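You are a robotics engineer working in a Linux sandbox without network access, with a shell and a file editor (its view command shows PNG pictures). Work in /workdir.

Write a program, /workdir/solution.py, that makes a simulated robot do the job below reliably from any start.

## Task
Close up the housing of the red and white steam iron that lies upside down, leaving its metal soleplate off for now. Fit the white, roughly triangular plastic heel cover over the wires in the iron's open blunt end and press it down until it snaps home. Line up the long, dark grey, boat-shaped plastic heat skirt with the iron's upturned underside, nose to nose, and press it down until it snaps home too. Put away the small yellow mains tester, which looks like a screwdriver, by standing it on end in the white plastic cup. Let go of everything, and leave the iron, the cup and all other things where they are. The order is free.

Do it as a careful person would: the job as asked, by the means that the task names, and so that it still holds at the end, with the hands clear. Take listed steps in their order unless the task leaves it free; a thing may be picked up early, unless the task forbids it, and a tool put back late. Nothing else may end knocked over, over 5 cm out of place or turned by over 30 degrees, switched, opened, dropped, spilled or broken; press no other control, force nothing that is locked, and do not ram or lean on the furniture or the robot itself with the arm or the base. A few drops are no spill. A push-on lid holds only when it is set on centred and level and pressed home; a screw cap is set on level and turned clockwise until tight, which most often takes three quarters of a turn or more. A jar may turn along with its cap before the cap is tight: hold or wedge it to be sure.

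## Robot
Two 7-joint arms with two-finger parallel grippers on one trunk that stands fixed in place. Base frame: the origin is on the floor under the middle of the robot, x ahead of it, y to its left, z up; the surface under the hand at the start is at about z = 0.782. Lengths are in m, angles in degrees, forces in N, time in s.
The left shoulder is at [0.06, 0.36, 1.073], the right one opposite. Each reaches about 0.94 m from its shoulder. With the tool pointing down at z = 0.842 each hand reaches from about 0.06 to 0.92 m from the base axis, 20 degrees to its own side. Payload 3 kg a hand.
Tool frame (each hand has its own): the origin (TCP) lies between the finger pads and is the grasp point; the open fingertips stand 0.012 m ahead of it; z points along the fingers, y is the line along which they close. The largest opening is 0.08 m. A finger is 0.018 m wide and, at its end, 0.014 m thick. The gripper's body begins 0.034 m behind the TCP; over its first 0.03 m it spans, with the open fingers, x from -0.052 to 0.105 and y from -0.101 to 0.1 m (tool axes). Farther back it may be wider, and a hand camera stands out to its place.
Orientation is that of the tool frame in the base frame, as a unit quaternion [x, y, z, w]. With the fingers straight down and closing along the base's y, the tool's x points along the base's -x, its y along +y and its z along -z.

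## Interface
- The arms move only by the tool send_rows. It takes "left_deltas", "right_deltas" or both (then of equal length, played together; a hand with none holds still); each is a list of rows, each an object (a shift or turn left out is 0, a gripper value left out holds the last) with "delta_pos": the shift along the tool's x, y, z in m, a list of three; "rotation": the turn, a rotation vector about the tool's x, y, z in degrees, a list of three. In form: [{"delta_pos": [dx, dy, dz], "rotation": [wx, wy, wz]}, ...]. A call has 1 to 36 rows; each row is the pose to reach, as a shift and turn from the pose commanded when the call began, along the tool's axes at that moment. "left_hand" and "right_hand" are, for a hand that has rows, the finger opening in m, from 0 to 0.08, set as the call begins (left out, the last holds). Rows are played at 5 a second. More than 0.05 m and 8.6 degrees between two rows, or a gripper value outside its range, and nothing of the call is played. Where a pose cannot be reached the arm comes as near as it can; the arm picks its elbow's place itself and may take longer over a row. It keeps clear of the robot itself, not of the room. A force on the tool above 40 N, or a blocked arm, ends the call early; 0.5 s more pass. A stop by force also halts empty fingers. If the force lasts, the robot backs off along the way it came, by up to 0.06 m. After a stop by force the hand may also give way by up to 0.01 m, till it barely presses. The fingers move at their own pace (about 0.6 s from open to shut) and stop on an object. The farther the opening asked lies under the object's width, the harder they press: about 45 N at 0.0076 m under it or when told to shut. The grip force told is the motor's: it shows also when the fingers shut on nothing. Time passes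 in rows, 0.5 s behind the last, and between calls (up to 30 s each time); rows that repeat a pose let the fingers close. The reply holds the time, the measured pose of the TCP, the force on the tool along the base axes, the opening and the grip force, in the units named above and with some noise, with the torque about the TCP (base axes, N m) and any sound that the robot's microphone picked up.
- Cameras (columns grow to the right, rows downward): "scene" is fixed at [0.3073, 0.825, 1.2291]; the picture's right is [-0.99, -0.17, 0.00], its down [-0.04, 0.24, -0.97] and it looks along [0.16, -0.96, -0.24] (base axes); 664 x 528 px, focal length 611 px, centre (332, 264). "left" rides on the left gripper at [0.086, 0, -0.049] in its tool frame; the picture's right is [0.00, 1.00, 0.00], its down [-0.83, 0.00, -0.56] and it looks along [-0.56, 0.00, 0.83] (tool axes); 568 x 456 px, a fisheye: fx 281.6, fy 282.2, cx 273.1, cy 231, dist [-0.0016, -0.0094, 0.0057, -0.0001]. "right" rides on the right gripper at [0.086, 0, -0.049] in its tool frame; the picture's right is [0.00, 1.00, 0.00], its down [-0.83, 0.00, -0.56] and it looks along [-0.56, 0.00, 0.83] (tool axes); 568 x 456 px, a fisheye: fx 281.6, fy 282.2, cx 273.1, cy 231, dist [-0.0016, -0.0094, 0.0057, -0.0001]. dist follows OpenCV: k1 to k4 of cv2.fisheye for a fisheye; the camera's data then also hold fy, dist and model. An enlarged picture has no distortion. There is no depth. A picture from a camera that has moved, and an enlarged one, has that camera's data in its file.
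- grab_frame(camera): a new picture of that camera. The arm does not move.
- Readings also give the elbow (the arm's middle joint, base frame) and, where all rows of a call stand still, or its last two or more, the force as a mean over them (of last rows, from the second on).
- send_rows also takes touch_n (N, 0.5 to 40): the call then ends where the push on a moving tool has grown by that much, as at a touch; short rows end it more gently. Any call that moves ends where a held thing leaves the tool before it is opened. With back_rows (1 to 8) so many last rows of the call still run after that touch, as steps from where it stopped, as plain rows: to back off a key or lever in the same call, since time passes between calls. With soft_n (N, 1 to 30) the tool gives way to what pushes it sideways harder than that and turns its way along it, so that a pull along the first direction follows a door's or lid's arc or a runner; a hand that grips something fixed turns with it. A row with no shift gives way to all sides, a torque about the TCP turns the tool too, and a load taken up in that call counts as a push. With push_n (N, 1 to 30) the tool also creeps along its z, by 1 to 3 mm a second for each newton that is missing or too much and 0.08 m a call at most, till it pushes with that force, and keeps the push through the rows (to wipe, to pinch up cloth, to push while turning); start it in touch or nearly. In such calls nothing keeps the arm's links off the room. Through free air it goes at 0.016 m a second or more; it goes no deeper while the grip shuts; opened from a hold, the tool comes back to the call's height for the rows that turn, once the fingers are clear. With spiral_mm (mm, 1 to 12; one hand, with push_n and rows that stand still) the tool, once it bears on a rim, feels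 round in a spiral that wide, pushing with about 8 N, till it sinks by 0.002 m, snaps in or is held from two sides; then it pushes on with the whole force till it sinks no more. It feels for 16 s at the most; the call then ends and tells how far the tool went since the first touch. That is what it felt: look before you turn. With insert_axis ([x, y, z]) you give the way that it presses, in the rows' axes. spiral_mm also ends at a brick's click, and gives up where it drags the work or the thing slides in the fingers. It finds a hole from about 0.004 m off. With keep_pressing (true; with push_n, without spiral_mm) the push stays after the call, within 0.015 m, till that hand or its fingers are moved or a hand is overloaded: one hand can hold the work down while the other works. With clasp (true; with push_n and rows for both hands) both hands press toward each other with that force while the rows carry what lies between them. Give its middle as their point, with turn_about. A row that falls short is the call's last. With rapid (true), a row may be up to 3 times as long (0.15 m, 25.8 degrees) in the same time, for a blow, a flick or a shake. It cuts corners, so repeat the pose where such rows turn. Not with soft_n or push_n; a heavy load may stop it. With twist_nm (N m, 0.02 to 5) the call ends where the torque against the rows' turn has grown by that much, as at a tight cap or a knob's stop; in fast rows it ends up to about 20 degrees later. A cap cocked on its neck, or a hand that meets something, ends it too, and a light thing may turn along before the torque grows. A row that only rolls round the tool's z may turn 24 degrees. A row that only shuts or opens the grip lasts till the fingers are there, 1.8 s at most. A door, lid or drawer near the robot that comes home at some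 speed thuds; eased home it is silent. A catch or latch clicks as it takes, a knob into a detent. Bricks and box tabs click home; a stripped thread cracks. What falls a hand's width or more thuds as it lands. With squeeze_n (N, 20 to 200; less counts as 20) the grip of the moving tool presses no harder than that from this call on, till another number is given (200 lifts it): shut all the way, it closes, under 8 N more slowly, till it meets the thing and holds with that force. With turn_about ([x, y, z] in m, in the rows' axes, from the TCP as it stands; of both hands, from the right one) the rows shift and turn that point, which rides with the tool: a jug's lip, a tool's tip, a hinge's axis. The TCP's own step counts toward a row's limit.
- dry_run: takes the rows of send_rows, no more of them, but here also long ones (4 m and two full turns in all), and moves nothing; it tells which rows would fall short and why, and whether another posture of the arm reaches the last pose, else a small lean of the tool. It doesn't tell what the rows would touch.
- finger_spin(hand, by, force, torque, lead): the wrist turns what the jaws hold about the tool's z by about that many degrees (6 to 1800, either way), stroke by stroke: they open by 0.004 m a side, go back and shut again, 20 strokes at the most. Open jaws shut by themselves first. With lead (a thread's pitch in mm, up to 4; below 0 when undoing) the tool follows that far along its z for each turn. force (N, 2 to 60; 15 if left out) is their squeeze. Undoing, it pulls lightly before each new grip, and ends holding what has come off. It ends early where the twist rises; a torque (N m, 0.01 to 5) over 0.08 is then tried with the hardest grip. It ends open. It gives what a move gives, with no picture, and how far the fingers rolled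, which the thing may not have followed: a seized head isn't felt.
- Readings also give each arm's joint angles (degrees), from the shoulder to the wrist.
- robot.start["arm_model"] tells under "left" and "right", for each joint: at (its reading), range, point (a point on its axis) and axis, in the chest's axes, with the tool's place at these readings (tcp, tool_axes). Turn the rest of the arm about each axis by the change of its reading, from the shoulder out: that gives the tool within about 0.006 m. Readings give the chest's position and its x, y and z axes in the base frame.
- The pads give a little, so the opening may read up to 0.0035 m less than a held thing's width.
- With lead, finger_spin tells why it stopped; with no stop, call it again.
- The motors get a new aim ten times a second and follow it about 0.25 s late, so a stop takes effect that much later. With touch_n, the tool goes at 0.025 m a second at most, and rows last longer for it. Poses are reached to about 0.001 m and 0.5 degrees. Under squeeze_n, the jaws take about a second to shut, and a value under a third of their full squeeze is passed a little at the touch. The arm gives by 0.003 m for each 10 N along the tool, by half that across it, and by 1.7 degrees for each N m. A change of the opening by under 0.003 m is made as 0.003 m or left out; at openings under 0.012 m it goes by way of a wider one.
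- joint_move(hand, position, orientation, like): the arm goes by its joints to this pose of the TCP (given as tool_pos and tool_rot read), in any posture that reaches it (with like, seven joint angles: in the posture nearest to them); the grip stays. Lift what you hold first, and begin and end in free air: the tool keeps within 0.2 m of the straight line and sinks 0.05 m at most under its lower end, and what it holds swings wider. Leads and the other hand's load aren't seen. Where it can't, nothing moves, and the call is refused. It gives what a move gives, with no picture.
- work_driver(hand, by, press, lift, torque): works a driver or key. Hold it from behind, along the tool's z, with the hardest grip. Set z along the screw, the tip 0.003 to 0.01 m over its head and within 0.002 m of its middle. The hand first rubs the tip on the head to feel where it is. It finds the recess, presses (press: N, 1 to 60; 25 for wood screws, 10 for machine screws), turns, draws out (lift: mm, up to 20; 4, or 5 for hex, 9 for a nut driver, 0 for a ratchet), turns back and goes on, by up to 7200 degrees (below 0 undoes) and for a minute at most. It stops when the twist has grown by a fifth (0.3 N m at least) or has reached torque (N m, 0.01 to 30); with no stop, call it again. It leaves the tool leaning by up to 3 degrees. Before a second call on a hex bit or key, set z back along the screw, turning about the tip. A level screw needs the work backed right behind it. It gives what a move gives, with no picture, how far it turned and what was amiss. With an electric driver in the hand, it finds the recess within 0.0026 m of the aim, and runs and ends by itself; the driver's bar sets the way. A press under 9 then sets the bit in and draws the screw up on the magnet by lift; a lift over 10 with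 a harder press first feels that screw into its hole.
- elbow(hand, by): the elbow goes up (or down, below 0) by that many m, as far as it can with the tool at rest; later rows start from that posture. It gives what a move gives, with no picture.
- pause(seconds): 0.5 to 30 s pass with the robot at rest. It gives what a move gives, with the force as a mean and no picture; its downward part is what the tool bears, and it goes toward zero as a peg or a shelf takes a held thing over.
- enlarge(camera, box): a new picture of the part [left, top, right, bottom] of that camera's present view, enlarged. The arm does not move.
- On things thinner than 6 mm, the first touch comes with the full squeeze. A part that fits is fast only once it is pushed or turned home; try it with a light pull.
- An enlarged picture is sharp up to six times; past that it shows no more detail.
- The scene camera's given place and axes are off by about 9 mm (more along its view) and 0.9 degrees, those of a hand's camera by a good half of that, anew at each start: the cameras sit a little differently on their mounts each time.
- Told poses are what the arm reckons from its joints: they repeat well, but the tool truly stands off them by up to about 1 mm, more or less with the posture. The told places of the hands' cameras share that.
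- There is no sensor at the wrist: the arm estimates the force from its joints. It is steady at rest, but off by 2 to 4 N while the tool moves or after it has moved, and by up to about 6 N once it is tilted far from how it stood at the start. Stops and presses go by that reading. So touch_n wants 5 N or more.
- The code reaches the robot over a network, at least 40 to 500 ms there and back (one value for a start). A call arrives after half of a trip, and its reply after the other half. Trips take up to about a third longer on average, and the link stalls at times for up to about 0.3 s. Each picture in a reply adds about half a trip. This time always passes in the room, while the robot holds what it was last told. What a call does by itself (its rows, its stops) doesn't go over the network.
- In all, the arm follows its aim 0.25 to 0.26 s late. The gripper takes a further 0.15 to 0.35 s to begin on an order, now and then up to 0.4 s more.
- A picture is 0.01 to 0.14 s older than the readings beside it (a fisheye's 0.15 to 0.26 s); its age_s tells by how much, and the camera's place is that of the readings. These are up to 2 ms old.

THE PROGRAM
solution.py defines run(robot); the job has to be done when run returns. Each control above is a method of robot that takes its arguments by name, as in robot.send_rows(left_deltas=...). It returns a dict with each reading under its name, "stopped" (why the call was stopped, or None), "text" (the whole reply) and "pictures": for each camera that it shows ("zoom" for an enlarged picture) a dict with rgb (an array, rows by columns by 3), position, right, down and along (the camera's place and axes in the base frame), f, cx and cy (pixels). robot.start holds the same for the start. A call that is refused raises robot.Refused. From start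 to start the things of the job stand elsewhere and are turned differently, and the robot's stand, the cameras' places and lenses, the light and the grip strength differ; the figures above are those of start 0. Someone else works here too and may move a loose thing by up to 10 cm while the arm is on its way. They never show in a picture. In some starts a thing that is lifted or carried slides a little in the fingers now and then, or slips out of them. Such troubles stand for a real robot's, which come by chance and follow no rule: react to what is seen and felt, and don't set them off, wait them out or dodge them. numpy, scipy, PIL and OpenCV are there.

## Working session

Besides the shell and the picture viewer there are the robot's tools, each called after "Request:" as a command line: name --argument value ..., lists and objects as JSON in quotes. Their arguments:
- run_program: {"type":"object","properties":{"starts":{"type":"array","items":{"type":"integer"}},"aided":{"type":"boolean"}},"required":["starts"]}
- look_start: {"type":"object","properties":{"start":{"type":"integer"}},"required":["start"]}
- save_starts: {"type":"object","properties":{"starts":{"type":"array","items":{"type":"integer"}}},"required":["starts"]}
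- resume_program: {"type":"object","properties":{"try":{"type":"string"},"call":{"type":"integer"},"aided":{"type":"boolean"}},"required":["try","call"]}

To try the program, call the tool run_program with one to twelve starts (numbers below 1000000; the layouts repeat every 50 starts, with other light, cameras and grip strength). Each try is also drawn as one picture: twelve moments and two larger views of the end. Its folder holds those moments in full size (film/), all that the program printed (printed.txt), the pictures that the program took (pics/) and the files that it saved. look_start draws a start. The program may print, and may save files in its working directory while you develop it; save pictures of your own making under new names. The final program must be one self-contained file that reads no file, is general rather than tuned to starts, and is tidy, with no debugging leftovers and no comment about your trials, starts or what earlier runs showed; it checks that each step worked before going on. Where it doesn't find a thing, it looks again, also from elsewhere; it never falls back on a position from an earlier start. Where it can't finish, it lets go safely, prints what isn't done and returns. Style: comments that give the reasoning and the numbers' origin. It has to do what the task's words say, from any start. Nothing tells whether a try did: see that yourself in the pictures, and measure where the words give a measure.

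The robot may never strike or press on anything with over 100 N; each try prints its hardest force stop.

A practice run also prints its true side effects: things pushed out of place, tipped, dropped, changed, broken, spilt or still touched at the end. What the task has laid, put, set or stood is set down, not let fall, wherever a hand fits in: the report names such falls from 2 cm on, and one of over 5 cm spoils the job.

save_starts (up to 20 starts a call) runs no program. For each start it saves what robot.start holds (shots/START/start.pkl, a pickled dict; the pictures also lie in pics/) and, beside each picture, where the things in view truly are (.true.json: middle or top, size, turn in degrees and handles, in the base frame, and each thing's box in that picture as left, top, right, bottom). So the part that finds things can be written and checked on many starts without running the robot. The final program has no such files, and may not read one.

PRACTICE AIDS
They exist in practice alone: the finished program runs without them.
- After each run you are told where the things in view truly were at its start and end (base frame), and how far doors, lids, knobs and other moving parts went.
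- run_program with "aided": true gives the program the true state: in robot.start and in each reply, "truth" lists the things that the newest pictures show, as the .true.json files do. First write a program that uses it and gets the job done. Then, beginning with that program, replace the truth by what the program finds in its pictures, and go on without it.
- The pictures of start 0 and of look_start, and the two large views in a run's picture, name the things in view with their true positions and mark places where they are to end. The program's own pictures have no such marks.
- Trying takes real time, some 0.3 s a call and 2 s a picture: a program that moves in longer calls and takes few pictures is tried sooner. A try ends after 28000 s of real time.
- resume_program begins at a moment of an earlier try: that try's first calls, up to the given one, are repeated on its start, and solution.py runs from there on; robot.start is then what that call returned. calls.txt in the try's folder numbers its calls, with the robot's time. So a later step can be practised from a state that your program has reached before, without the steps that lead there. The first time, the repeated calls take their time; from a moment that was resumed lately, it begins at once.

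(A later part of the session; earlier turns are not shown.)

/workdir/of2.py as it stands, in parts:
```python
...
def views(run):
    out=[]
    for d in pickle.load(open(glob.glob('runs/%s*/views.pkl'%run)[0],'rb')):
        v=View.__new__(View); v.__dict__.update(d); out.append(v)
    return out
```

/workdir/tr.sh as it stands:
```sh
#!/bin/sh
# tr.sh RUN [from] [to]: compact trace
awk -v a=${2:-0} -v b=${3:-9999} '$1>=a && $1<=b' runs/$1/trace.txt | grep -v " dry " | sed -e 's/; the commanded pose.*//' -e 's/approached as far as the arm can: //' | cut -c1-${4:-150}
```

Request:
resume_program --try "040_start13" --call 114 --aided true

```text
start 13: the program ran to its end; ended at 286 s after 11 calls; force stops 0; side effects: none; picture: runs/050_start13/film.png
truly, at the start (base frame, m): steam iron housing middle [0.901, -0.066, 0.867], turned 66.0 degrees; yellow mains tester middle [0.486, -0.13, 0.788], turned -90.0 degrees; plastic cup middle [0.393, -0.035, 0.83], turned 156.0 degrees; iron soleplate middle [0.713, -0.135, 0.815], turned 147.0 degrees; iron heel cover middle [0.541, 0.099, 0.789], turned -56.0 degrees; bit case lid middle [0.779, 0.1, 0.819], turned to -0.0 degrees (shut 0.0, open 165.0); red steam seal middle [0.733, 0.062, 0.809], turned -90.0 degrees; screwdriver bit case middle [0.776, 0.108, 0.81], turned -63.0 degrees; black rag middle [0.676, -0.425, 0.799], its own corners [[0.662, -0.26, 0.785], [0.586, -0.575, 0.785], [0.706, -0.574, 0.785], [0.779, -0.282, 0.809]], 56% lying open; large fibre router front antenna middle [0.814, 0.371, 0.838], turned to 4.4 degrees (shut 4.0, open 95.0); iron heat skirt middle [0.882, -0.034, 0.941], turned 57.0 degrees; large fibre router middle [0.885, 0.296, 0.831], turned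 -40.0 degrees; long red screwdriver middle [0.783, -0.239, 0.816], turned -87.0 degrees; pliers handle middle [0.822, -0.364, 0.812], turned to 0.0 degrees (shut 0.0, open 32.0); steel spring clip middle [0.793, -0.41, 0.808], turned -148.0 degrees
truly, at the end (base frame, m): steam iron housing middle [0.901, -0.066, 0.867], turned 66.0 degrees; yellow mains tester middle [0.388, -0.032, 0.843], turned 82.0 degrees; plastic cup middle [0.393, -0.035, 0.83], turned 156.0 degrees; iron soleplate middle [0.713, -0.135, 0.815], turned 147.0 degrees; iron heat skirt middle [0.903, -0.046, 0.941], turned 66.0 degrees; red steam seal middle [0.733, 0.062, 0.809], turned -90.0 degrees; iron heel cover middle [0.628, -0.241, 0.808], turned 140.0 degrees; black cord clamp middle [0.8, 0.033, 0.808], turned -49.0 degrees; bit case lid middle [0.779, 0.1, 0.819], turned to -0.0 degrees (shut 0.0, open 165.0); screwdriver bit case middle [0.776, 0.108, 0.81], turned -63.0 degrees; braided iron cord middle [0.897, -0.044, 0.825]; long red screwdriver middle [0.783, -0.245, 0.814], turned -81.0 degrees; green screwdriver middle [0.851, -0.275, 0.821], turned -80.0 degrees; iron plug middle [0.936, 0.065, 0.826], turned 146.0 degrees; skirt screw middle [0.902, 0.141, 0.81], turned 165.0 degrees; large fibre router front antenna middle [0.814, 0.371, 0.838], turned to 4.4 degrees (shut 4.0, open 95.0)
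truly, parts that move: bit case lid turns from 0 (shut) to 165 (open) degrees: -0 at the start, -0 to -0 on the way, -0 at the end; large fibre router front antenna turns from 4 (shut) to 95 (open) degrees: 4.4 at the start, 4.4 to 4.4 on the way, 4.4 at the end; pliers handle turns from 0 (shut) to 32 (open) degrees: 0 at the start, 0 to 0 on the way, 0 at the end; fan motor shaft turns from 0 (shut) to 360 (open) degrees: -0 at the start, -0 to -0 on the way, -0 at the end; large fibre router back antenna turns from 18 (shut) to 95 (open) degrees: 17.7 at the start, 17.7 to 17.7 on the way, 17.7 at the end; round modem antenna turns from 85 (shut) to 95 (open) degrees: 85.1 at the start, 85.1 to 85.1 on the way, 85.1 at the end
```

Request:
resume_program --try "040_start13" --call 112 --aided true

```text
start 13: the program ran to its end; ended at 283 s after 11 calls; force stops 0; side effects: none; picture: runs/051_start13/film.png
truly, at the start (base frame, m): steam iron housing middle [0.901, -0.066, 0.867], turned 66.0 degrees; yellow mains tester middle [0.486, -0.13, 0.788], turned -90.0 degrees; plastic cup middle [0.393, -0.035, 0.83], turned 156.0 degrees; iron soleplate middle [0.713, -0.135, 0.815], turned 147.0 degrees; iron heel cover middle [0.541, 0.099, 0.789], turned -56.0 degrees; bit case lid middle [0.779, 0.1, 0.819], turned to -0.0 degrees (shut 0.0, open 165.0); red steam seal middle [0.733, 0.062, 0.809], turned -90.0 degrees; screwdriver bit case middle [0.776, 0.108, 0.81], turned -63.0 degrees; black rag middle [0.676, -0.425, 0.799], its own corners [[0.662, -0.26, 0.785], [0.586, -0.575, 0.785], [0.706, -0.574, 0.785], [0.779, -0.282, 0.809]], 56% lying open; large fibre router front antenna middle [0.814, 0.371, 0.838],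 turned to 4.4 degrees (shut 4.0, open 95.0); iron heat skirt middle [0.882, -0.034, 0.941], turned 57.0 degrees; large fibre router middle [0.885, 0.296, 0.831], turned -40.0 degrees; long red screwdriver middle [0.783, -0.239, 0.816], turned -87.0 degrees; pliers handle middle [0.822, -0.364, 0.812], turned to 0.0 degrees (shut 0.0, open 32.0); steel spring clip middle [0.793, -0.41, 0.808], turned -148.0 degrees
truly, at the end (base frame, m): steam iron housing middle [0.901, -0.066, 0.867], turned 66.0 degrees; yellow mains tester middle [0.388, -0.032, 0.843], turned 82.0 degrees; plastic cup middle [0.393, -0.035, 0.83], turned 156.0 degrees; iron heel cover middle [0.458, -0.131, 0.789], turned -173.0 degrees; red steam seal middle [0.733, 0.062, 0.809], turned -90.0 degrees; small screw middle [0.744, 0.046, 0.809], turned 120.0 degrees; iron soleplate middle [0.713, -0.135, 0.815], turned 147.0 degrees; large fibre router front antenna middle [0.814, 0.371, 0.838], turned to 4.4 degrees (shut 4.0, open 95.0); bit case lid middle [0.779, 0.1, 0.819], turned to -0.0 degrees (shut 0.0, open 165.0); screwdriver bit case middle [0.776, 0.108, 0.81], turned -63.0 degrees; skirt's neutral contact middle [0.848, -0.12, 0.933], slid to -0.0 (shut 0.0, open 0.002); steel terminal screw middle [0.767, -0.193, 0.823], turned to 0.0 degrees (shut 0.0, open 1080.0); brass terminal screw middle [0.789, -0.16, 0.823], turned to 360.0 degrees (shut 0.0, open 1080.0); large fibre router power button middle [0.869, 0.363, 0.848], slid to -0.0 (shut 0.0, open 0.002)
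truly, parts that move: bit case lid turns from 0 (shut) to 165 (open) degrees: -0 at the start, -0 to -0 on the way, -0 at the end; large fibre router front antenna turns from 4 (shut) to 95 (open) degrees: 4.4 at the start, 4.4 to 4.4 on the way, 4.4 at the end; pliers handle turns from 0 (shut) to 32 (open) degrees: 0 at the start, 0 to 0 on the way, 0 at the end; skirt's neutral contact slides from 0 (shut) to 2 (open) mm: -0 at the start, -0 to -0 on the way, -0 at the end; large fibre router back antenna turns from 18 (shut) to 95 (open) degrees: 17.7 at the start, 17.7 to 17.7 on the way, 17.7 at the end; skirt's live contact slides from 0 (shut) to 2 (open) mm: -0 at the start, -0 to -0 on the way, -0 at the end; fan motor shaft turns from 0 (shut) to 360 (open) degrees: -0 at the start, -0 to -0 on the way, -0 at the end; steel terminal screw turns from 0 (shut) to 1080 (open) degrees: 0 at the start, 0 to 0 on the way, 0 at the end
```

Request:
resume_program --try "040_start13" --call 118 --aided true

```text
start 13: the program ran to its end; ended at 293 s after 11 calls; force stops 0; side effects: none; picture: runs/052_start13/film.png
truly, at the start (base frame, m): steam iron housing middle [0.901, -0.066, 0.867], turned 66.0 degrees; yellow mains tester middle [0.486, -0.13, 0.788], turned -90.0 degrees; plastic cup middle [0.393, -0.035, 0.83], turned 156.0 degrees; iron soleplate middle [0.713, -0.135, 0.815], turned 147.0 degrees; iron heel cover middle [0.541, 0.099, 0.789], turned -56.0 degrees; bit case lid middle [0.779, 0.1, 0.819], turned to -0.0 degrees (shut 0.0, open 165.0); red steam seal middle [0.733, 0.062, 0.809], turned -90.0 degrees; screwdriver bit case middle [0.776, 0.108, 0.81], turned -63.0 degrees; black rag middle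 [0.676, -0.425, 0.799], its own corners [[0.662, -0.26, 0.785], [0.586, -0.575, 0.785], [0.706, -0.574, 0.785], [0.779, -0.282, 0.809]], 56% lying open; large fibre router front antenna middle [0.814, 0.371, 0.838], turned to 4.4 degrees (shut 4.0, open 95.0); iron heat skirt middle [0.882, -0.034, 0.941], turned 57.0 degrees; large fibre router middle [0.885, 0.296, 0.831], turned -40.0 degrees; long red screwdriver middle [0.783, -0.239, 0.816], turned -87.0 degrees; pliers handle middle [0.822, -0.364, 0.812], turned to 0.0 degrees (shut 0.0, open 32.0); steel spring clip middle [0.793, -0.41, 0.808], turned -148.0 degrees
truly, at the end (base frame, m): steam iron housing middle [0.901, -0.065, 0.867], turned 65.0 degrees; yellow mains tester middle [0.388, -0.032, 0.843], turned 82.0 degrees; plastic cup middle [0.393, -0.035, 0.83], turned 156.0 degrees; skirt's neutral contact middle [0.847, -0.118, 0.933], slid to -0.0 (shut 0.0, open 0.002); iron heat skirt middle [0.903, -0.045, 0.941], turned 65.0 degrees; iron heel cover middle [0.833, -0.196, 0.87], turned 65.0 degrees; iron soleplate middle [0.713, -0.135, 0.815], turned 147.0 degrees; brass terminal screw middle [0.789, -0.16, 0.823], turned to 360.0 degrees (shut 0.0, open 1080.0); steel terminal screw middle [0.767, -0.193, 0.823], turned to 0.0 degrees (shut 0.0, open 1080.0); small screw middle [0.744, 0.046, 0.809], turned 120.0 degrees; black cord clamp middle [0.8, 0.033, 0.808], turned -49.0 degrees; red steam seal middle [0.733, 0.062, 0.809], turned -90.0 degrees; braided iron cord middle [0.897, -0.044, 0.825]; size ten star driver bit middle [0.807, 0.059, 0.813], turned -63.0 degrees; size eight star driver bit middle [0.797, 0.079, 0.813], turned -63.0 degrees; bit case lid middle [0.779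, 0.1, 0.819], turned to -0.0 degrees (shut 0.0, open 165.0)
truly, parts that move: bit case lid turns from 0 (shut) to 165 (open) degrees: -0 at the start, -0 to -0 on the way, -0 at the end; large fibre router front antenna turns from 4 (shut) to 95 (open) degrees: 4.4 at the start, 4.4 to 4.4 on the way, 4.4 at the end; pliers handle turns from 0 (shut) to 32 (open) degrees: 0 at the start, 0 to 0 on the way, 0 at the end; skirt's neutral contact slides from 0 (shut) to 2 (open) mm: -0 at the start, -0 to -0 on the way, -0 at the end; skirt's live contact slides from 0 (shut) to 2 (open) mm: -0 at the start, -0 to -0 on the way, -0 at the end; brass terminal screw turns from 0 (shut) to 1080 (open) degrees: 360 at the start, 360 to 360 on the way, 360 at the end; steel terminal screw turns from 0 (shut) to 1080 (open) degrees: 0 at the start, 0 to 0 on the way, 0 at the end; fan motor shaft turns from 0 (shut) to 360 (open) degrees: -0 at the start, -0 to -0 on the way, -0 at the end
```

```bash
cd /workdir; for r in 047 048 049 050 051 052; do ./tr.sh ${r}_start13 | tail -1; done; cat > /tmp/m.py <<'E'
exec(open('of2.py').read())
import sys
rows=[]
for r in sys.argv[1:]:
    V=views(r); rows.append(np.vstack([cv2.resize(np.clip(255*(v.rgb/255.)**(1/1.3),0,255).astype(np.uint8),(320,257),interpolation=cv2.INTER_AREA) for v in V[-3:]]))
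cv2.imwrite('/tmp/m.png',np.hstack(rows)[...,::-1])
E
python /tmp/m.py 047 048 049 050 051 052
```

```text
 11 290.5 end [ 0.83 -0.2   0.88] ([0.888, -0.238, 0.837], 97.0, 95, [0.81, 0.865])
 11 288.9 end [ 0.83 -0.21  0.9 ] ([0.788, -0.235, 0.832], -78.0, 90, [0.823, 0.842])
 11 287.6 end [ 0.82 -0.22  0.91] ([0.802, -0.191, 0.86], 70.0, 55, [0.776, 0.944])
 11 285.5 end [ 0.76 -0.19  0.92] ([0.628, -0.241, 0.808], 140.0, 73, [0.777, 0.838])
 11 282.2 end [ 0.56 -0.11  0.92] ([0.458, -0.131, 0.789], -173.0, 90, [0.782, 0.797])
 11 292.4 end [ 0.83 -0.2   0.88] ([0.833, -0.196, 0.87], 65.0, 0, [0.807, 0.933])
```

View /tmp/m.png

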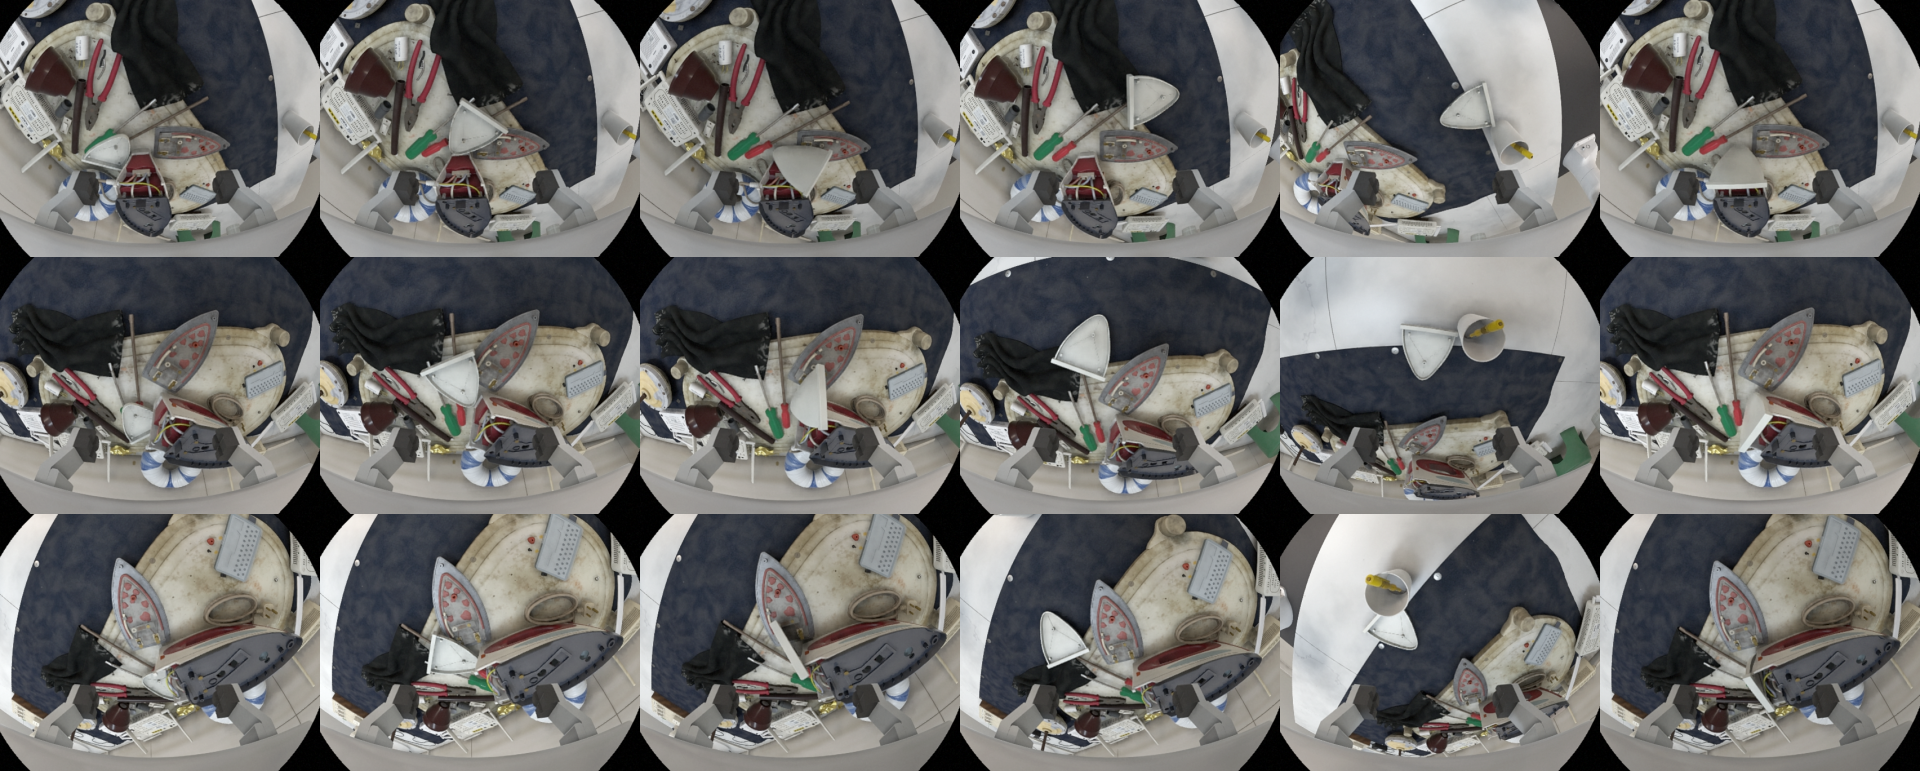

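```bash
cd /workdir && cat mk.sh && wc -l src/*.py && cat src/p1.py src/p2.py
```

```text
#!/bin/sh
# mk.sh -> development build; mk.sh final -> the program alone
cd /workdir; cat src/p1.py src/p2.py src/p3.py src/p4.py src/p5.py > solution.py
[ "$1" = final ] || cat src/dbg.py $1 >> solution.py
python -m py_compile solution.py && wc -l solution.py
   96 src/dbg.py
   83 src/p1.py
  126 src/p2.py
  274 src/p3.py
  220 src/p4.py
  518 src/p5.py
    1 src/st.py
   21 src/x1.py
   22 src/x2.py
   22 src/x3.py
   10 src/x4.py
 1393 total
"""Snap the heat skirt and the heel cover onto the iron, and stand the mains tester in the cup.

Both hand cameras first look the bench over from many sides. Those pictures calibrate the cameras' mounts and show
where the things are: each is known by a wire model of its edges, which is searched for and then fitted to the
pictures. Every grip and every placing is preceded by a new look, and a step that goes wrong is begun again from
what the cameras then show.

Poses are 4 x 4 matrices in metres. The parts' own dimensions are written in millimetres.
"""
import functools
import itertools
from typing import NamedTuple

import cv2
import numpy as np
from scipy.interpolate import make_interp_spline
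from scipy.ndimage import maximum_filter
from scipy.optimize import least_squares
from scipy.spatial.transform import Rotation

# ---------------------------------------------------------------------------------------------------------- poses

UP = np.array([0.0, 0.0, 1.0])


def unit(v):
    v = np.asarray(v, float)
    return v / np.linalg.norm(v, axis=-1, keepdims=True)


def pose(rotation, position):
    T = np.eye(4)
    T[:3, :3], T[:3, 3] = rotation, position
    return T


def shift(x=0.0, y=0.0, z=0.0):
    return pose(np.eye(3), (x, y, z))


def mm(x=0.0, y=0.0, z=0.0):
    return shift(x / 1000, y / 1000, z / 1000)


def turn(axis, degrees):
    return pose(Rotation.from_euler(axis, degrees, degrees=True).as_matrix(), (0, 0, 0))


def spin(vector):
    return pose(Rotation.from_rotvec(vector).as_matrix(), (0, 0, 0))


def inverse(T):
    return pose(T[:3, :3].T, -T[:3, :3].T @ T[:3, 3])


def apply(T, points):
    return np.asarray(points, float) @ T[:3, :3].T + T[:3, 3]


def place(T):
    return T[:3, 3]


def rotvec(T):
    return Rotation.from_matrix(T[:3, :3]).as_rotvec()


def axes(z, y, position=(0, 0, 0)):
    """The pose with this z axis whose y axis lies nearest to the given one."""
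    z = unit(z)
    y = unit(np.asarray(y) - z * np.dot(y, z))
    return pose(np.column_stack([np.cross(y, z), y, z]), position)


def angle(a, b):
    return np.degrees(np.linalg.norm(rotvec(inverse(a) @ b)))


def near(a, b, distance, degrees=180):
    return np.linalg.norm(place(b) - place(a)) <= distance and angle(a, b) <= degrees


# --------------------------------------------------------------------------------------------------- wire models

# A model is an array with one row for each short piece of edge:
#   POINT, TANGENT  where the piece is and which way it runs
#   FACING, CONE    it shows from within the cone (a cosine) round that direction
#   STEP            how the colour on its left differs from that on its right, or ANY where the background decides
#   RADIUS          for the outline of a round body: how far left of the POINT, which is on the axis, the edge shows
POINT, TANGENT, FACING, STEP, CONE, RADIUS = slice(0, 3), slice(3, 6), slice(6, 9), slice(9, 12), 12, 13
BRIGHTER, REDDER, YELLOWER = np.eye(3)
ANY = np.zeros(3)
# A square edge shows as long as one of its two faces does: 135 degrees, less 10 for grazing views.
SQUARE = 125


def edge(corners, step=ANY, facing=UP, flare=0, cone=70, smooth=False, spacing=3.0, radius=0.0):
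    """An edge through corners given in mm. Flare tips its facing to the right by so many degrees."""
    corners = np.array(corners, float)
    along = np.r_[0, np.cumsum(np.linalg.norm(np.diff(corners, axis=0), axis=1))]
    line = make_interp_spline(along, corners / 1000, k=3 if smooth else 1)
    count = max(2, round(along[-1] / spacing))
    at = (np.arange(count) + 0.5) * along[-1] / count
    tangent = unit(line(at, 1))
    facing = Rotation.from_rotvec(tangent * flare, degrees=True).apply(unit(facing))
    looks = np.tile(np.r_[step, np.cos(np.radians(cone))], (count, 1))
    radius = np.interp(at, along, np.broadcast_to(radius, along.shape)) / 1000
    return np.column_stack([line(at), tangent, facing, looks, radius])


def level(corners, z):
    return [(x, y, z) for x, y in corners]


def circle(x, y, z, radius, spacing=2.0, **options):
    """A level circle, run anticlockwise so that its inside is on the left."""
    angles = np.linspace(0, 2 * np.pi, 13)
    corners = level(zip(x + radius * np.cos(angles), y + radius * np.sin(angles)), z)
    return edge(corners, smooth=True, spacing=spacing, **options)


def placed(T, model):
    model = model.copy()
    model[:, POINT] = apply(T, model[:, POINT])
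    for part in (TANGENT, FACING):
        model[:, part] = model[:, part] @ T[:3, :3].T
    return model


def both_sides(*edges):
    """The edges and their mirror images in y. Those run backwards, so that their left stays the same side."""
    model = np.vstack(edges)
    return np.vstack([model, model * np.r_[1, -1, 1, -1, 1, -1, 1, -1, 1, 1, 1, 1, 1, 1]])


# All dimensions below were triangulated from close pictures of the parts, to about half a millimetre.

# Housing, as it lies: origin at half height on its centre plane, x toward the nose, z up.
FLANK = dict(facing=(0, 1, -0.6), cone=65, smooth=True)
TANK_WINDOW = (-0.7, -0.2, -0.7)
HOUSING = both_sides(
    # the red oval round the handle, the blue-grey tank window, the red stripe up the nose
    edge([(-34.8, 26.4, -46.5), (-72.6, 26.7, -45.4), (-104.3, 26.6, -40), (-120.1, 27.3, -32.9), (-127.1, 29.4, -23.8),
          (-126.6, 32.8, -11.7), (-115.2, 39.7, 2.5), (-87.2, 45.4, 13.6), (-29.1, 49.9, 19.8), (28.8, 41.7, 18.1),
          (58.4, 30.9, 12.1), (74.3, 21.3, 2.4), (77.8, 13.1, -11.9), (69.8, 11.9, -25.6)], REDDER, **FLANK),
    edge([(78.1, 29.8, 31.9), (61.8, 35, 28.7), (25.1, 44.7, 25.3), (-19.7, 50.8, 25), (-51.6, 52.8, 27.8),
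          (-67.6, 53, 31.7)], TANK_WINDOW, **FLANK),
    edge([(-68.1, 53.1, 33.8), (-52.3, 55.6, 39.3), (-15.5, 56.8, 44), (32, 50, 44.7), (63.7, 40.4, 42.4),
          (79.8, 32.4, 39.1)], TANK_WINDOW, **FLANK),
    edge([(85.1, 7.3, -20.7), (108.6, 7.8, 7.4), (128.3, 7.7, 36.2)], REDDER, (0.4, 1, -0.6), cone=65),
    # what still shows from above with the skirt on: the side wall's top at the heel, and the lug for the cover
    edge([(-103, -52.8, 52), (-124, -50.7, 52)], BRIGHTER, (0, 0.2, 1), cone=45, spacing=1.5),
    edge(level([(-143, -53.4), (-137, -53.4), (-137, -46.2), (-143, -46.2), (-143, -53.4)], 55.6), BRIGHTER,
         cone=45, spacing=1.5))

# Heat skirt: origin under its middle, x toward the nose.
SKIRT = np.vstack([
    # the rim's top, which is cut down along the middle of the left side
    edge([(-102.7, -59.4, 14), (-69.1, -62.5, 15.2), (-35.2, -62.8, 15.1), (-1.4, -59.8, 15.2), (37.3, -51.3, 15.1),
          (75.9, -38, 12.6), (100.2, -25.9, 11.6), (120.2, -12.9, 12.7)], cone=65, smooth=True),
    edge([(120.2, 15.1, 11), (102.3, 25.4, 13.7), (84.9, 35.3, 12.4)], cone=65),
    edge([(67.8, 42.2, 3.2), (39.8, 52.3, 3.4), (9.9, 59.6, 3.6), (-20.2, 63.4, 3.6)], cone=65, smooth=True),
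    edge([(-32.3, 63.5, 11.4), (-54.5, 63.7, 11.9), (-78.5, 62.9, 10.6), (-102.7, 60.5, 10.5)], cone=65, smooth=True),
    # where the floor meets the rim, and the rear edge
    edge([(-103.6, -53.7, 4.2), (-70.3, -56.3, 4.7), (-34.9, -56.5, 4.5), (0.5, -53, 4.7), (40.6, -44.2, 2.7),
          (80, -26.9, 5.4), (100.3, -17.5, 2.7), (117.6, -7.7, 1.1)], BRIGHTER, (0, 0.4, 1), cone=60, smooth=True),
    edge([(117, 7.3, 3.1), (97.7, 18.7, 4.1), (79.1, 29, 2.6)], BRIGHTER, (0, -0.6, 1), cone=55),
    edge([(-40, 60.4, 3.4), (-70.2, 59.8, 3), (-103.4, 56.9, 2.5)], BRIGHTER, (0, -0.6, 1), cone=55),
    edge([(-123.2, -32.9, 2.8), (-123.2, -47.9, 2.9)], cone=60),
    edge([(-122.9, 47.9, 3.1), (-124.7, 26, 3.2)], cone=60),
    # the lower edge, for views from the side
    edge([(-115.2, 56.6, 1.9), (-70.2, 62.7, 1.8), (-19.8, 63, 1.9), (30.7, 54.7, 1.9), (81, 36.1, 2),
          (116.8, 15, 1.7)], BRIGHTER, (0, 1, -0.6), cone=60, smooth=True),
    # brass contacts, screw posts, holes
    both_sides(circle(-90.2, 20, 6.9, 4, spacing=1.5, step=YELLOWER),
               circle(-102.1, 34, 15.7, 1.1, spacing=1.2, step=-BRIGHTER, cone=45)),
    circle(-113.1, -38.9, 3, 5, cone=45), circle(-54.1, 4.6, 2.7, 8.8, cone=50), circle(33.1, 2, 2.3, 10.3, cone=60),
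    circle(-71.6, -5.6, 3.4, 8.2, step=-BRIGHTER, cone=40),
    edge(level([(-38.9, 19.5), (-28.8, 6.3), (-17, 12), (-27.2, 27.9), (-38.9, 19.5)], 3), cone=55)])

# Heel cover: origin in its middle, x toward the tip, z out of its hollow side. A wall 10 mm high runs round it,
# and a bar of 9 x 15 x 120 mm closes its wide end.
WALL = [(63, 0), (60.8, 7.6), (51, 18.6), (31, 30.9), (1, 45.4), (-29, 53.7), (-54, 55.8)]
BAR = [(-54, 60), (-62.7, 60), (-62.7, 0)]
HOLLOW = np.vstack([
    both_sides(edge(level([(60.6, 0), (58.9, 6.6), (49.6, 16.9), (29.9, 28.7), (0, 42.9), (-29.4, 50.8), (-54, 52.9)],
                          4.4), -BRIGHTER, flare=-35, cone=45, smooth=True),
               edge([(-54, 0, 7.5), (-54, 60, 7.5)], flare=45)),
    circle(18.7, 0, 4.3, 4, step=BRIGHTER, cone=60),
    circle(18.7, 0, 4.3, 1.4, spacing=1.0, step=-BRIGHTER, cone=60)])
COVER = np.vstack([HOLLOW, both_sides(
    edge(level(WALL, 4.5), flare=45, cone=SQUARE, smooth=True),
    edge(level(WALL, -5.5), flare=135, cone=SQUARE, smooth=True),
    edge(level(BAR, 7.5), flare=45, cone=SQUARE),
    edge(level(BAR, -7.5), flare=135, cone=SQUARE),
    edge([(-62.7, 59.8, 7.5), (-62.7, 59.8, -7.5)], facing=(-1, 1, 0), cone=SQUARE, spacing=1.5))])

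# Mains tester: origin in its middle, x toward the blade. Only its yellow part is modelled: the outline and both ends.
TESTER = np.vstack([
    both_sides(edge([(x, 0, 0) for x in (-64, -14, -2, 8, 14, 16.5, 42)], YELLOWER, cone=180,
                    radius=(-7.2, -7, -5.2, -6.3, -6.3, -3.6, -3.6))),
    placed(mm(-64.5) @ turn('y', -90), circle(0, 0, 0, 6.8, spacing=1.5, step=-YELLOWER, flare=90, cone=60)),
    placed(mm(42) @ turn('y', 90), circle(0, 0, 0, 3.6, spacing=1.5, step=-YELLOWER, flare=90, cone=60))])

# Cup: origin under its middle. The rim's outer and inner edge, and the foot.
CUP = np.vstack([circle(0, 0, 98, 36.8, spacing=4), circle(0, 0, 98, 35, spacing=4, step=-BRIGHTER),
                 circle(0, 0, 0, 27.5, spacing=4, flare=90, cone=75)])
```

```bash
cd /workdir && cat src/p3.py
```

```text
# -------------------------------------------------------------------------------------------------------- cameras

# The hand camera in the tool frame (z along its view, y down its picture), from the robot's description.
MOUNT = axes((-0.5621, 0, 0.8271), (-0.8271, 0, -0.5621), (0.086, 0, -0.049))
# Heights of the table and of the board on which the iron lies.
TABLE, BOARD = 0.782, 0.806
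# An edge counts half where the logarithm of the colour changes by this much a pixel, a few times the grain.
FAINT = 0.03


class View:
    """One picture of a hand camera, with the pose and the lens of that camera."""

    def __init__(self, picture, tool, hand):
        self.rgb, self.tool, self.hand = picture['rgb'], tool, hand
        self.T = self.told = axes(picture['along'], picture['down'], place(tool @ MOUNT))
        self.focal = np.array([picture['f'], picture.get('fy', picture['f'])])
        self.centre = np.array([picture['cx'], picture['cy']])
        self.dist = picture['dist'] if picture.get('model') == 'fisheye' else None

    def correct(self, error):
        """Allow for the mount's shift and turn (tool axes) and for the offset of the whole arm (base axes)."""
        turned = self.tool @ spin(error[3:6]) @ inverse(self.tool) @ self.told
        self.T = pose(turned[:3, :3], place(self.told) + self.tool[:3, :3] @ error[:3] + error[6:])
        return self

    @property
    def eye(self):
        return place(self.T)

    def colours(self):
        """Brightness, redness and yellowness as logarithms, whose steps do not depend on light or colour cast."""
        r, g, b = np.log(cv2.GaussianBlur(self.rgb.astype(np.float32), (0, 0), 0.7) + 12).transpose(2, 0, 1)
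        return np.dstack([(r + g + b) / 3, r - g, (r + g) / 2 - b])

    def bend(self, theta):
        return np.polyval(np.r_[self.dist[::-1], 1.0], theta * theta)

    def project(self, points):
        p = (points - self.eye) @ self.T[:3, :3]
        if self.dist is None:
            scale = 1 / np.maximum(p[..., 2], 1e-4)
        else:
            off_axis = np.hypot(p[..., 0], p[..., 1]) + 1e-12
            theta = np.arctan2(off_axis, p[..., 2])
            scale = theta * self.bend(theta) / off_axis
        return self.centre + self.focal * p[..., :2] * scale[..., None]

    def rays(self, pixels):
        """Directions, in the base frame, of pixels of a whole (fisheye) picture."""
        flat = (pixels - self.centre) / self.focal
        bent = theta = np.linalg.norm(flat, axis=-1, keepdims=True) + 1e-12
        for _ in range(4):
            theta = bent / self.bend(theta)
        return np.concatenate([flat / bent * np.sin(theta), np.cos(theta)], -1) @ self.T[:3, :3].T

    def inside(self, pixels, margin=6):
        return ((pixels > margin) & (pixels < np.array(self.rgb.shape[1::-1]) - 1 - margin)).all(-1)


def viewpoint(eye, target, right):
    """The tool pose that puts the camera at eye, looking at target, with about this direction as its right."""
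    along = unit(np.subtract(target, eye))
    return axes(along, np.cross(along, right), eye) @ inverse(MOUNT)


def grid(xs, ys, z):
    x, y = np.meshgrid(xs, ys)
    return np.stack([x, y, np.full_like(x, z)], -1)


def sample(image, pixels, interpolation=cv2.INTER_LINEAR):
    return cv2.remap(image, pixels.astype(np.float32), None, interpolation, borderMode=cv2.BORDER_REPLICATE)


def keypoints(view, cell=0.0008):
    """SIFT points, taken in a plan view of the bench so that they look alike from all sides."""
    plane = grid(np.arange(0.35, 1.0, cell), np.arange(-0.35, 0.3, cell), BOARD)
    pixels = view.project(plane)
    plan = sample(cv2.cvtColor(view.rgb, cv2.COLOR_RGB2GRAY), pixels, cv2.INTER_CUBIC)
    mask = cv2.erode(view.inside(pixels).astype(np.uint8), np.ones((15, 15)))
    found, codes = cv2.SIFT_create(2500, contrastThreshold=0.02).detectAndCompute(cv2.createCLAHE(2.0).apply(plan), mask)
    offsets = np.array([(*k.pt, 0) for k in found]).reshape(-1, 3) * cell
    return view.project(plane[0, 0] + offsets), codes


def ray_gaps(a, b, pixels_a, pixels_b):
    """By how much the rays of matched pixels miss each other, and at what height they pass."""
    ray_a, ray_b = a.rays(pixels_a), b.rays(pixels_b)
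    normal, base = np.cross(ray_a, ray_b), b.eye - a.eye
    sine = np.linalg.norm(normal, axis=1) + 1e-9
    reach = np.sum(np.cross(base, ray_b) * normal, 1) / sine ** 2
    return normal @ base / sine, a.eye[2] + reach * ray_a[:, 2]


def calibrate(views):
    """Find both mounts' errors, and the left arm's offset from the right, that make the views' rays meet.

    The mounts are told only to about 5 mm and half a degree, while the parts must be set to within 2 mm.
    Returns the errors by hand, as View.correct takes them, and the median gap that is left between rays.
    """
    keys = [(view, *keypoints(view)) for view in views]
    keys = [key for key in keys if len(key[1]) > 20]
    pairs = []
    for i, (a, points_a, codes_a) in enumerate(keys):
        for b, points_b, codes_b in keys[:i]:
            clear = [m for m, second in cv2.BFMatcher().knnMatch(codes_a, codes_b, k=2)
                     if m.distance < 0.75 * second.distance]
            in_a, in_b = points_a[[m.queryIdx for m in clear]], points_b[[m.trainIdx for m in clear]]
            gap, height = ray_gaps(a, b, in_a, in_b)
            plausible = (np.abs(gap) < 0.03) & (np.abs(height - BOARD) < 0.11)
            if plausible.sum() > 5:
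                pairs.append((a, b, in_a[plausible], in_b[plausible]))

    def by_hand(x):
        return {'left': x[:9], 'right': np.r_[x[9:], 0, 0, 0]}

    def misfit(x):
        for view in views:
            view.correct(by_hand(x)[view.hand])
        return np.concatenate([ray_gaps(*pair)[0] * 1000 for pair in pairs] + [x / 0.02])

    x = np.zeros(15)
    for tolerance in (3, 1, 0.4):  # mm: false matches lose their weight step by step
        x = least_squares(misfit, x, loss='cauchy', f_scale=tolerance, x_scale=0.01).x
    return by_hand(x), np.median(np.abs(misfit(x))) / 1000 if pairs else np.inf


# ------------------------------------------------------------------------------------- finding models in pictures

def outline(model, eye):
    """For each piece of a placed model: where it shows from this eye, which way is left of it, and if it shows."""
    sight = unit(model[:, POINT] - eye)
    left = np.cross(model[:, TANGENT], sight)
    sine = np.linalg.norm(left, axis=1) + 1e-9
    left /= sine[:, None]
    # Cones wider than a half space belong to outlines, and are measured square to the edge.
    limit = model[:, CONE] * np.where(model[:, CONE] < 0, sine, 1)
    shows = (-np.sum(model[:, FACING] * sight, 1) >= limit) & (sine > 0.4)
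    return model[:, POINT] + left * model[:, RADIUS, None], left, shows


def edge_field(view, step, blur):
    """The picture's edges as complex numbers of size 0 to 1 that point uphill (for ANY: at twice the angle)."""
    image = (view.colours @ np.float32(step))[..., None] if any(step) else view.colours
    down, right = np.gradient(image, axis=(0, 1))
    slope, power = right + 1j * down, np.sum(right ** 2 + down ** 2, 2) + FAINT ** 2
    field = slope[..., 0] / np.sqrt(power) if any(step) else np.sum(slope ** 2, 2) / power
    return cv2.GaussianBlur(np.dstack([field.real, field.imag]), (0, 0), blur)


def search(model, start, plane, views, span, turns, cell):
    """Slide the model from start by up to span in plane's x and y, at all these turns about plane's z.

    Returns the three poses at which the most edges of the pictures run along the model's.
    """
    model = placed(inverse(plane) @ start, model)
    steps, border = int(span / cell), int(np.linalg.norm(model[:, :2], axis=1).max() / cell) + 6
    ticks, size = cell * np.arange(-steps - border, steps + border + 1), 2 * steps + 1

    @functools.cache
    def fields(step):
        return [edge_field(v, step, 0.6 * cell * v.focal[0] / np.linalg.norm(v.eye - place(start))) for v in views]

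    # Pieces in the same layer of cells that look alike and show in the same views share one map of support.
    eyes, layers = apply(inverse(plane), [view.eye for view in views]), {}
    for t, degrees in enumerate(turns):
        turned = placed(turn('z', degrees), model)
        shown = np.transpose([outline(turned, eye)[2] for eye in eyes])
        cells = np.round(outline(turned, eyes.mean(0))[0] / cell).astype(int) + (border, border, 0)
        for piece, (i, j, height), shows in zip(turned, cells, shown):
            if shows.any():
                kind = tuple(np.round(piece[TANGENT] * 4)), tuple(np.flatnonzero(shows))
                layers.setdefault((height, tuple(piece[STEP])), {}).setdefault(kind, []).append((t, i, j))

    score = np.zeros((len(turns), size, size), np.float32)
    for (height, step), kinds in layers.items():
        points, seen = apply(plane, grid(ticks, ticks, height * cell)), {}
        for k in {k for _, showing in kinds for k in showing}:
            # The edges that view k shows in this layer, and how its pixels move along the plane's three axes.
            pixels = views[k].project(points)
            seen[k] = (sample(fields(step)[k], pixels).view(np.complex64)[..., 0] * views[k].inside(pixels),
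                       np.complex64([(views[k].project(points + 1e-4 * axis) - pixels) @ (1, 1j)
                                     for axis in plane[:3, :3].T]))
        for (tangent, showing), cells in kinds.items():
            support = 0
            for found, moves in map(seen.get, showing):
                undo = 1j * np.tensordot(np.float32(tangent), moves, 1).conj()  # turns the piece's left to angle 0
                support = support + (found * (undo / (np.abs(undo) + 1e-9)) ** (1 if any(step) else 2)).real
            for t, i, j in cells:
                score[t] += support[j:j + size, i:i + size]
    peaks = np.argwhere(score == maximum_filter(score, 7))
    peaks = peaks[np.argsort(-score[tuple(peaks.T)])[:3]]
    return [plane @ shift((i - steps) * cell, (j - steps) * cell) @ turn('z', turns[t]) @ inverse(plane) @ start
            for t, j, i in peaks]


def probe(view, model, reach):
    """Look for the picture's edge within about reach to the left and right of each piece of a placed model.

    Returns, for the pieces that show: their points, their left, the edge's offset, its strength (0 to 1), and the
    offset's uncertainty (0.3 mm for the model and half a pixel for the picture).
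    """
    points, left, shows = outline(model, view.eye)
    shows &= view.inside(view.project(points))
    if not shows.any():
        return None
    model, points, left = model[shows], points[shows], left[shows]
    pixel = np.linalg.norm(points - view.eye, axis=1, keepdims=True) / view.focal[0]
    width = np.maximum(reach / pixel, 1.2)
    count = int(4 * width.max()) + 3
    offsets = np.arange(-count, count + 1) / 2
    lines = points[:, None] + (left * pixel)[:, None] * offsets[:, None]
    along = (model[:, TANGENT] * pixel)[:, None]
    profile = np.mean([sample(view.colours, view.project(lines + k * along)) for k in (-1.5, 0, 1.5)], 0)
    slope = (profile[:, 3:-1] - profile[:, 1:-3]) / 2 + (profile[:, 4:] - profile[:, :-4]) / 4
    slope = np.where(model[:, STEP].any(1)[:, None], np.einsum('ijk,ik->ij', slope, model[:, STEP]),
                     np.linalg.norm(slope, axis=2))
    before, peak, after, offsets = slope[:, :-2], slope[:, 1:-1], slope[:, 2:], offsets[3:-3]
    is_edge = (peak >= before) & (peak > after) & (peak > 0)
    strength = np.where(is_edge, (1 + peak) * peak ** 2 / (peak ** 2 + FAINT ** 2), 0)
    best = np.argmax(strength * np.exp(-0.5 * (offsets / width) ** 2), 1)
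    before, peak, after, strength = (a[np.arange(len(best)), best] for a in (before, peak, after, strength))
    vertex = np.clip((before - after) / np.minimum(before - 2 * peak + after, -1e-9), -1, 1) / 4
    pixel = pixel[:, 0]
    return points, left, (offsets[best] + vertex) * pixel, np.minimum(strength, 1), np.hypot(0.0003, pixel / 2)


def refine(bodies, views, hand=None):
    """Fit bodies, each a model, a rough pose and its slack, to the same views.

    The slack says how far the pose may be off: three shifts and three turns (radians) in the body's own axes.
    Arms stand off their readings by about a millimetre, so each view may shift as a whole, except those of the hand
    that is going to act. Returns the poses and, for each, the share of its edges that the pictures bear out.
    """
    poses, first = [body[1] for body in bodies], 6 * len(bodies)
    slack = np.concatenate([body[2] for body in bodies] + [[0.0002 if v.hand == hand else 0.0015] * 3 for v in views])
    total = np.zeros(len(slack))
    for reach in (0.003, 0.002, 0.0012, 0.0007, 0.0005):
        hits = []
        for k, (model, _, _) in enumerate(bodies):
            for i, view in enumerate(views):
                own = slice(first + 3 * i, first + 3 * i + 3)
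                T = shift(*total[own]) @ poses[k]
                if hit := probe(view, placed(T, model), reach):
                    points, left, *measured = hit
                    local = left @ T[:3, :3]
                    effect = np.zeros((len(points), len(slack)))
                    effect[:, 6 * k:6 * k + 6] = np.c_[local, np.cross(apply(inverse(T), points), local)]
                    effect[:, own] = left
                    hits.append((np.full(len(points), k), effect, *measured))
        if not hits:
            return poses, np.zeros(len(bodies))
        owner, effect, offset, strength, noise = map(np.concatenate, zip(*hits))
        change = np.zeros(len(slack))
        for _ in range(5):
            # Pieces that disagree with the rest lose their weight. Neighbours err alike, so four count as one.
            outlying = 1 + ((offset - effect @ change) / np.maximum(noise, reach / 2)) ** 2
            weighted = effect.T * strength / (2 * noise * outlying) ** 2
            change = np.linalg.solve(weighted @ effect + np.diag(slack ** -2), weighted @ offset - total / slack ** 2)
        total += change
        poses = [T @ shift(*step[:3]) @ spin(step[3:]) for T, step in zip(poses, change[:first].reshape(-1, 6))]
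    borne_out = strength * np.exp(-0.5 * ((offset - effect @ change) / noise) ** 2)
    return poses, np.array([borne_out[owner == k].sum() / max(20, np.sum(owner == k)) for k in range(len(bodies))])


def best_fit(model, guesses, slack, views, hand=None):
    """Refine each guess; return the best pose and its share of edges borne out."""
    fits = [refine([(model, guess, slack)], views, hand) for guess in guesses]
    poses, shares = max(fits, key=lambda fit: fit[1][0])
    return poses[0], shares[0]
```

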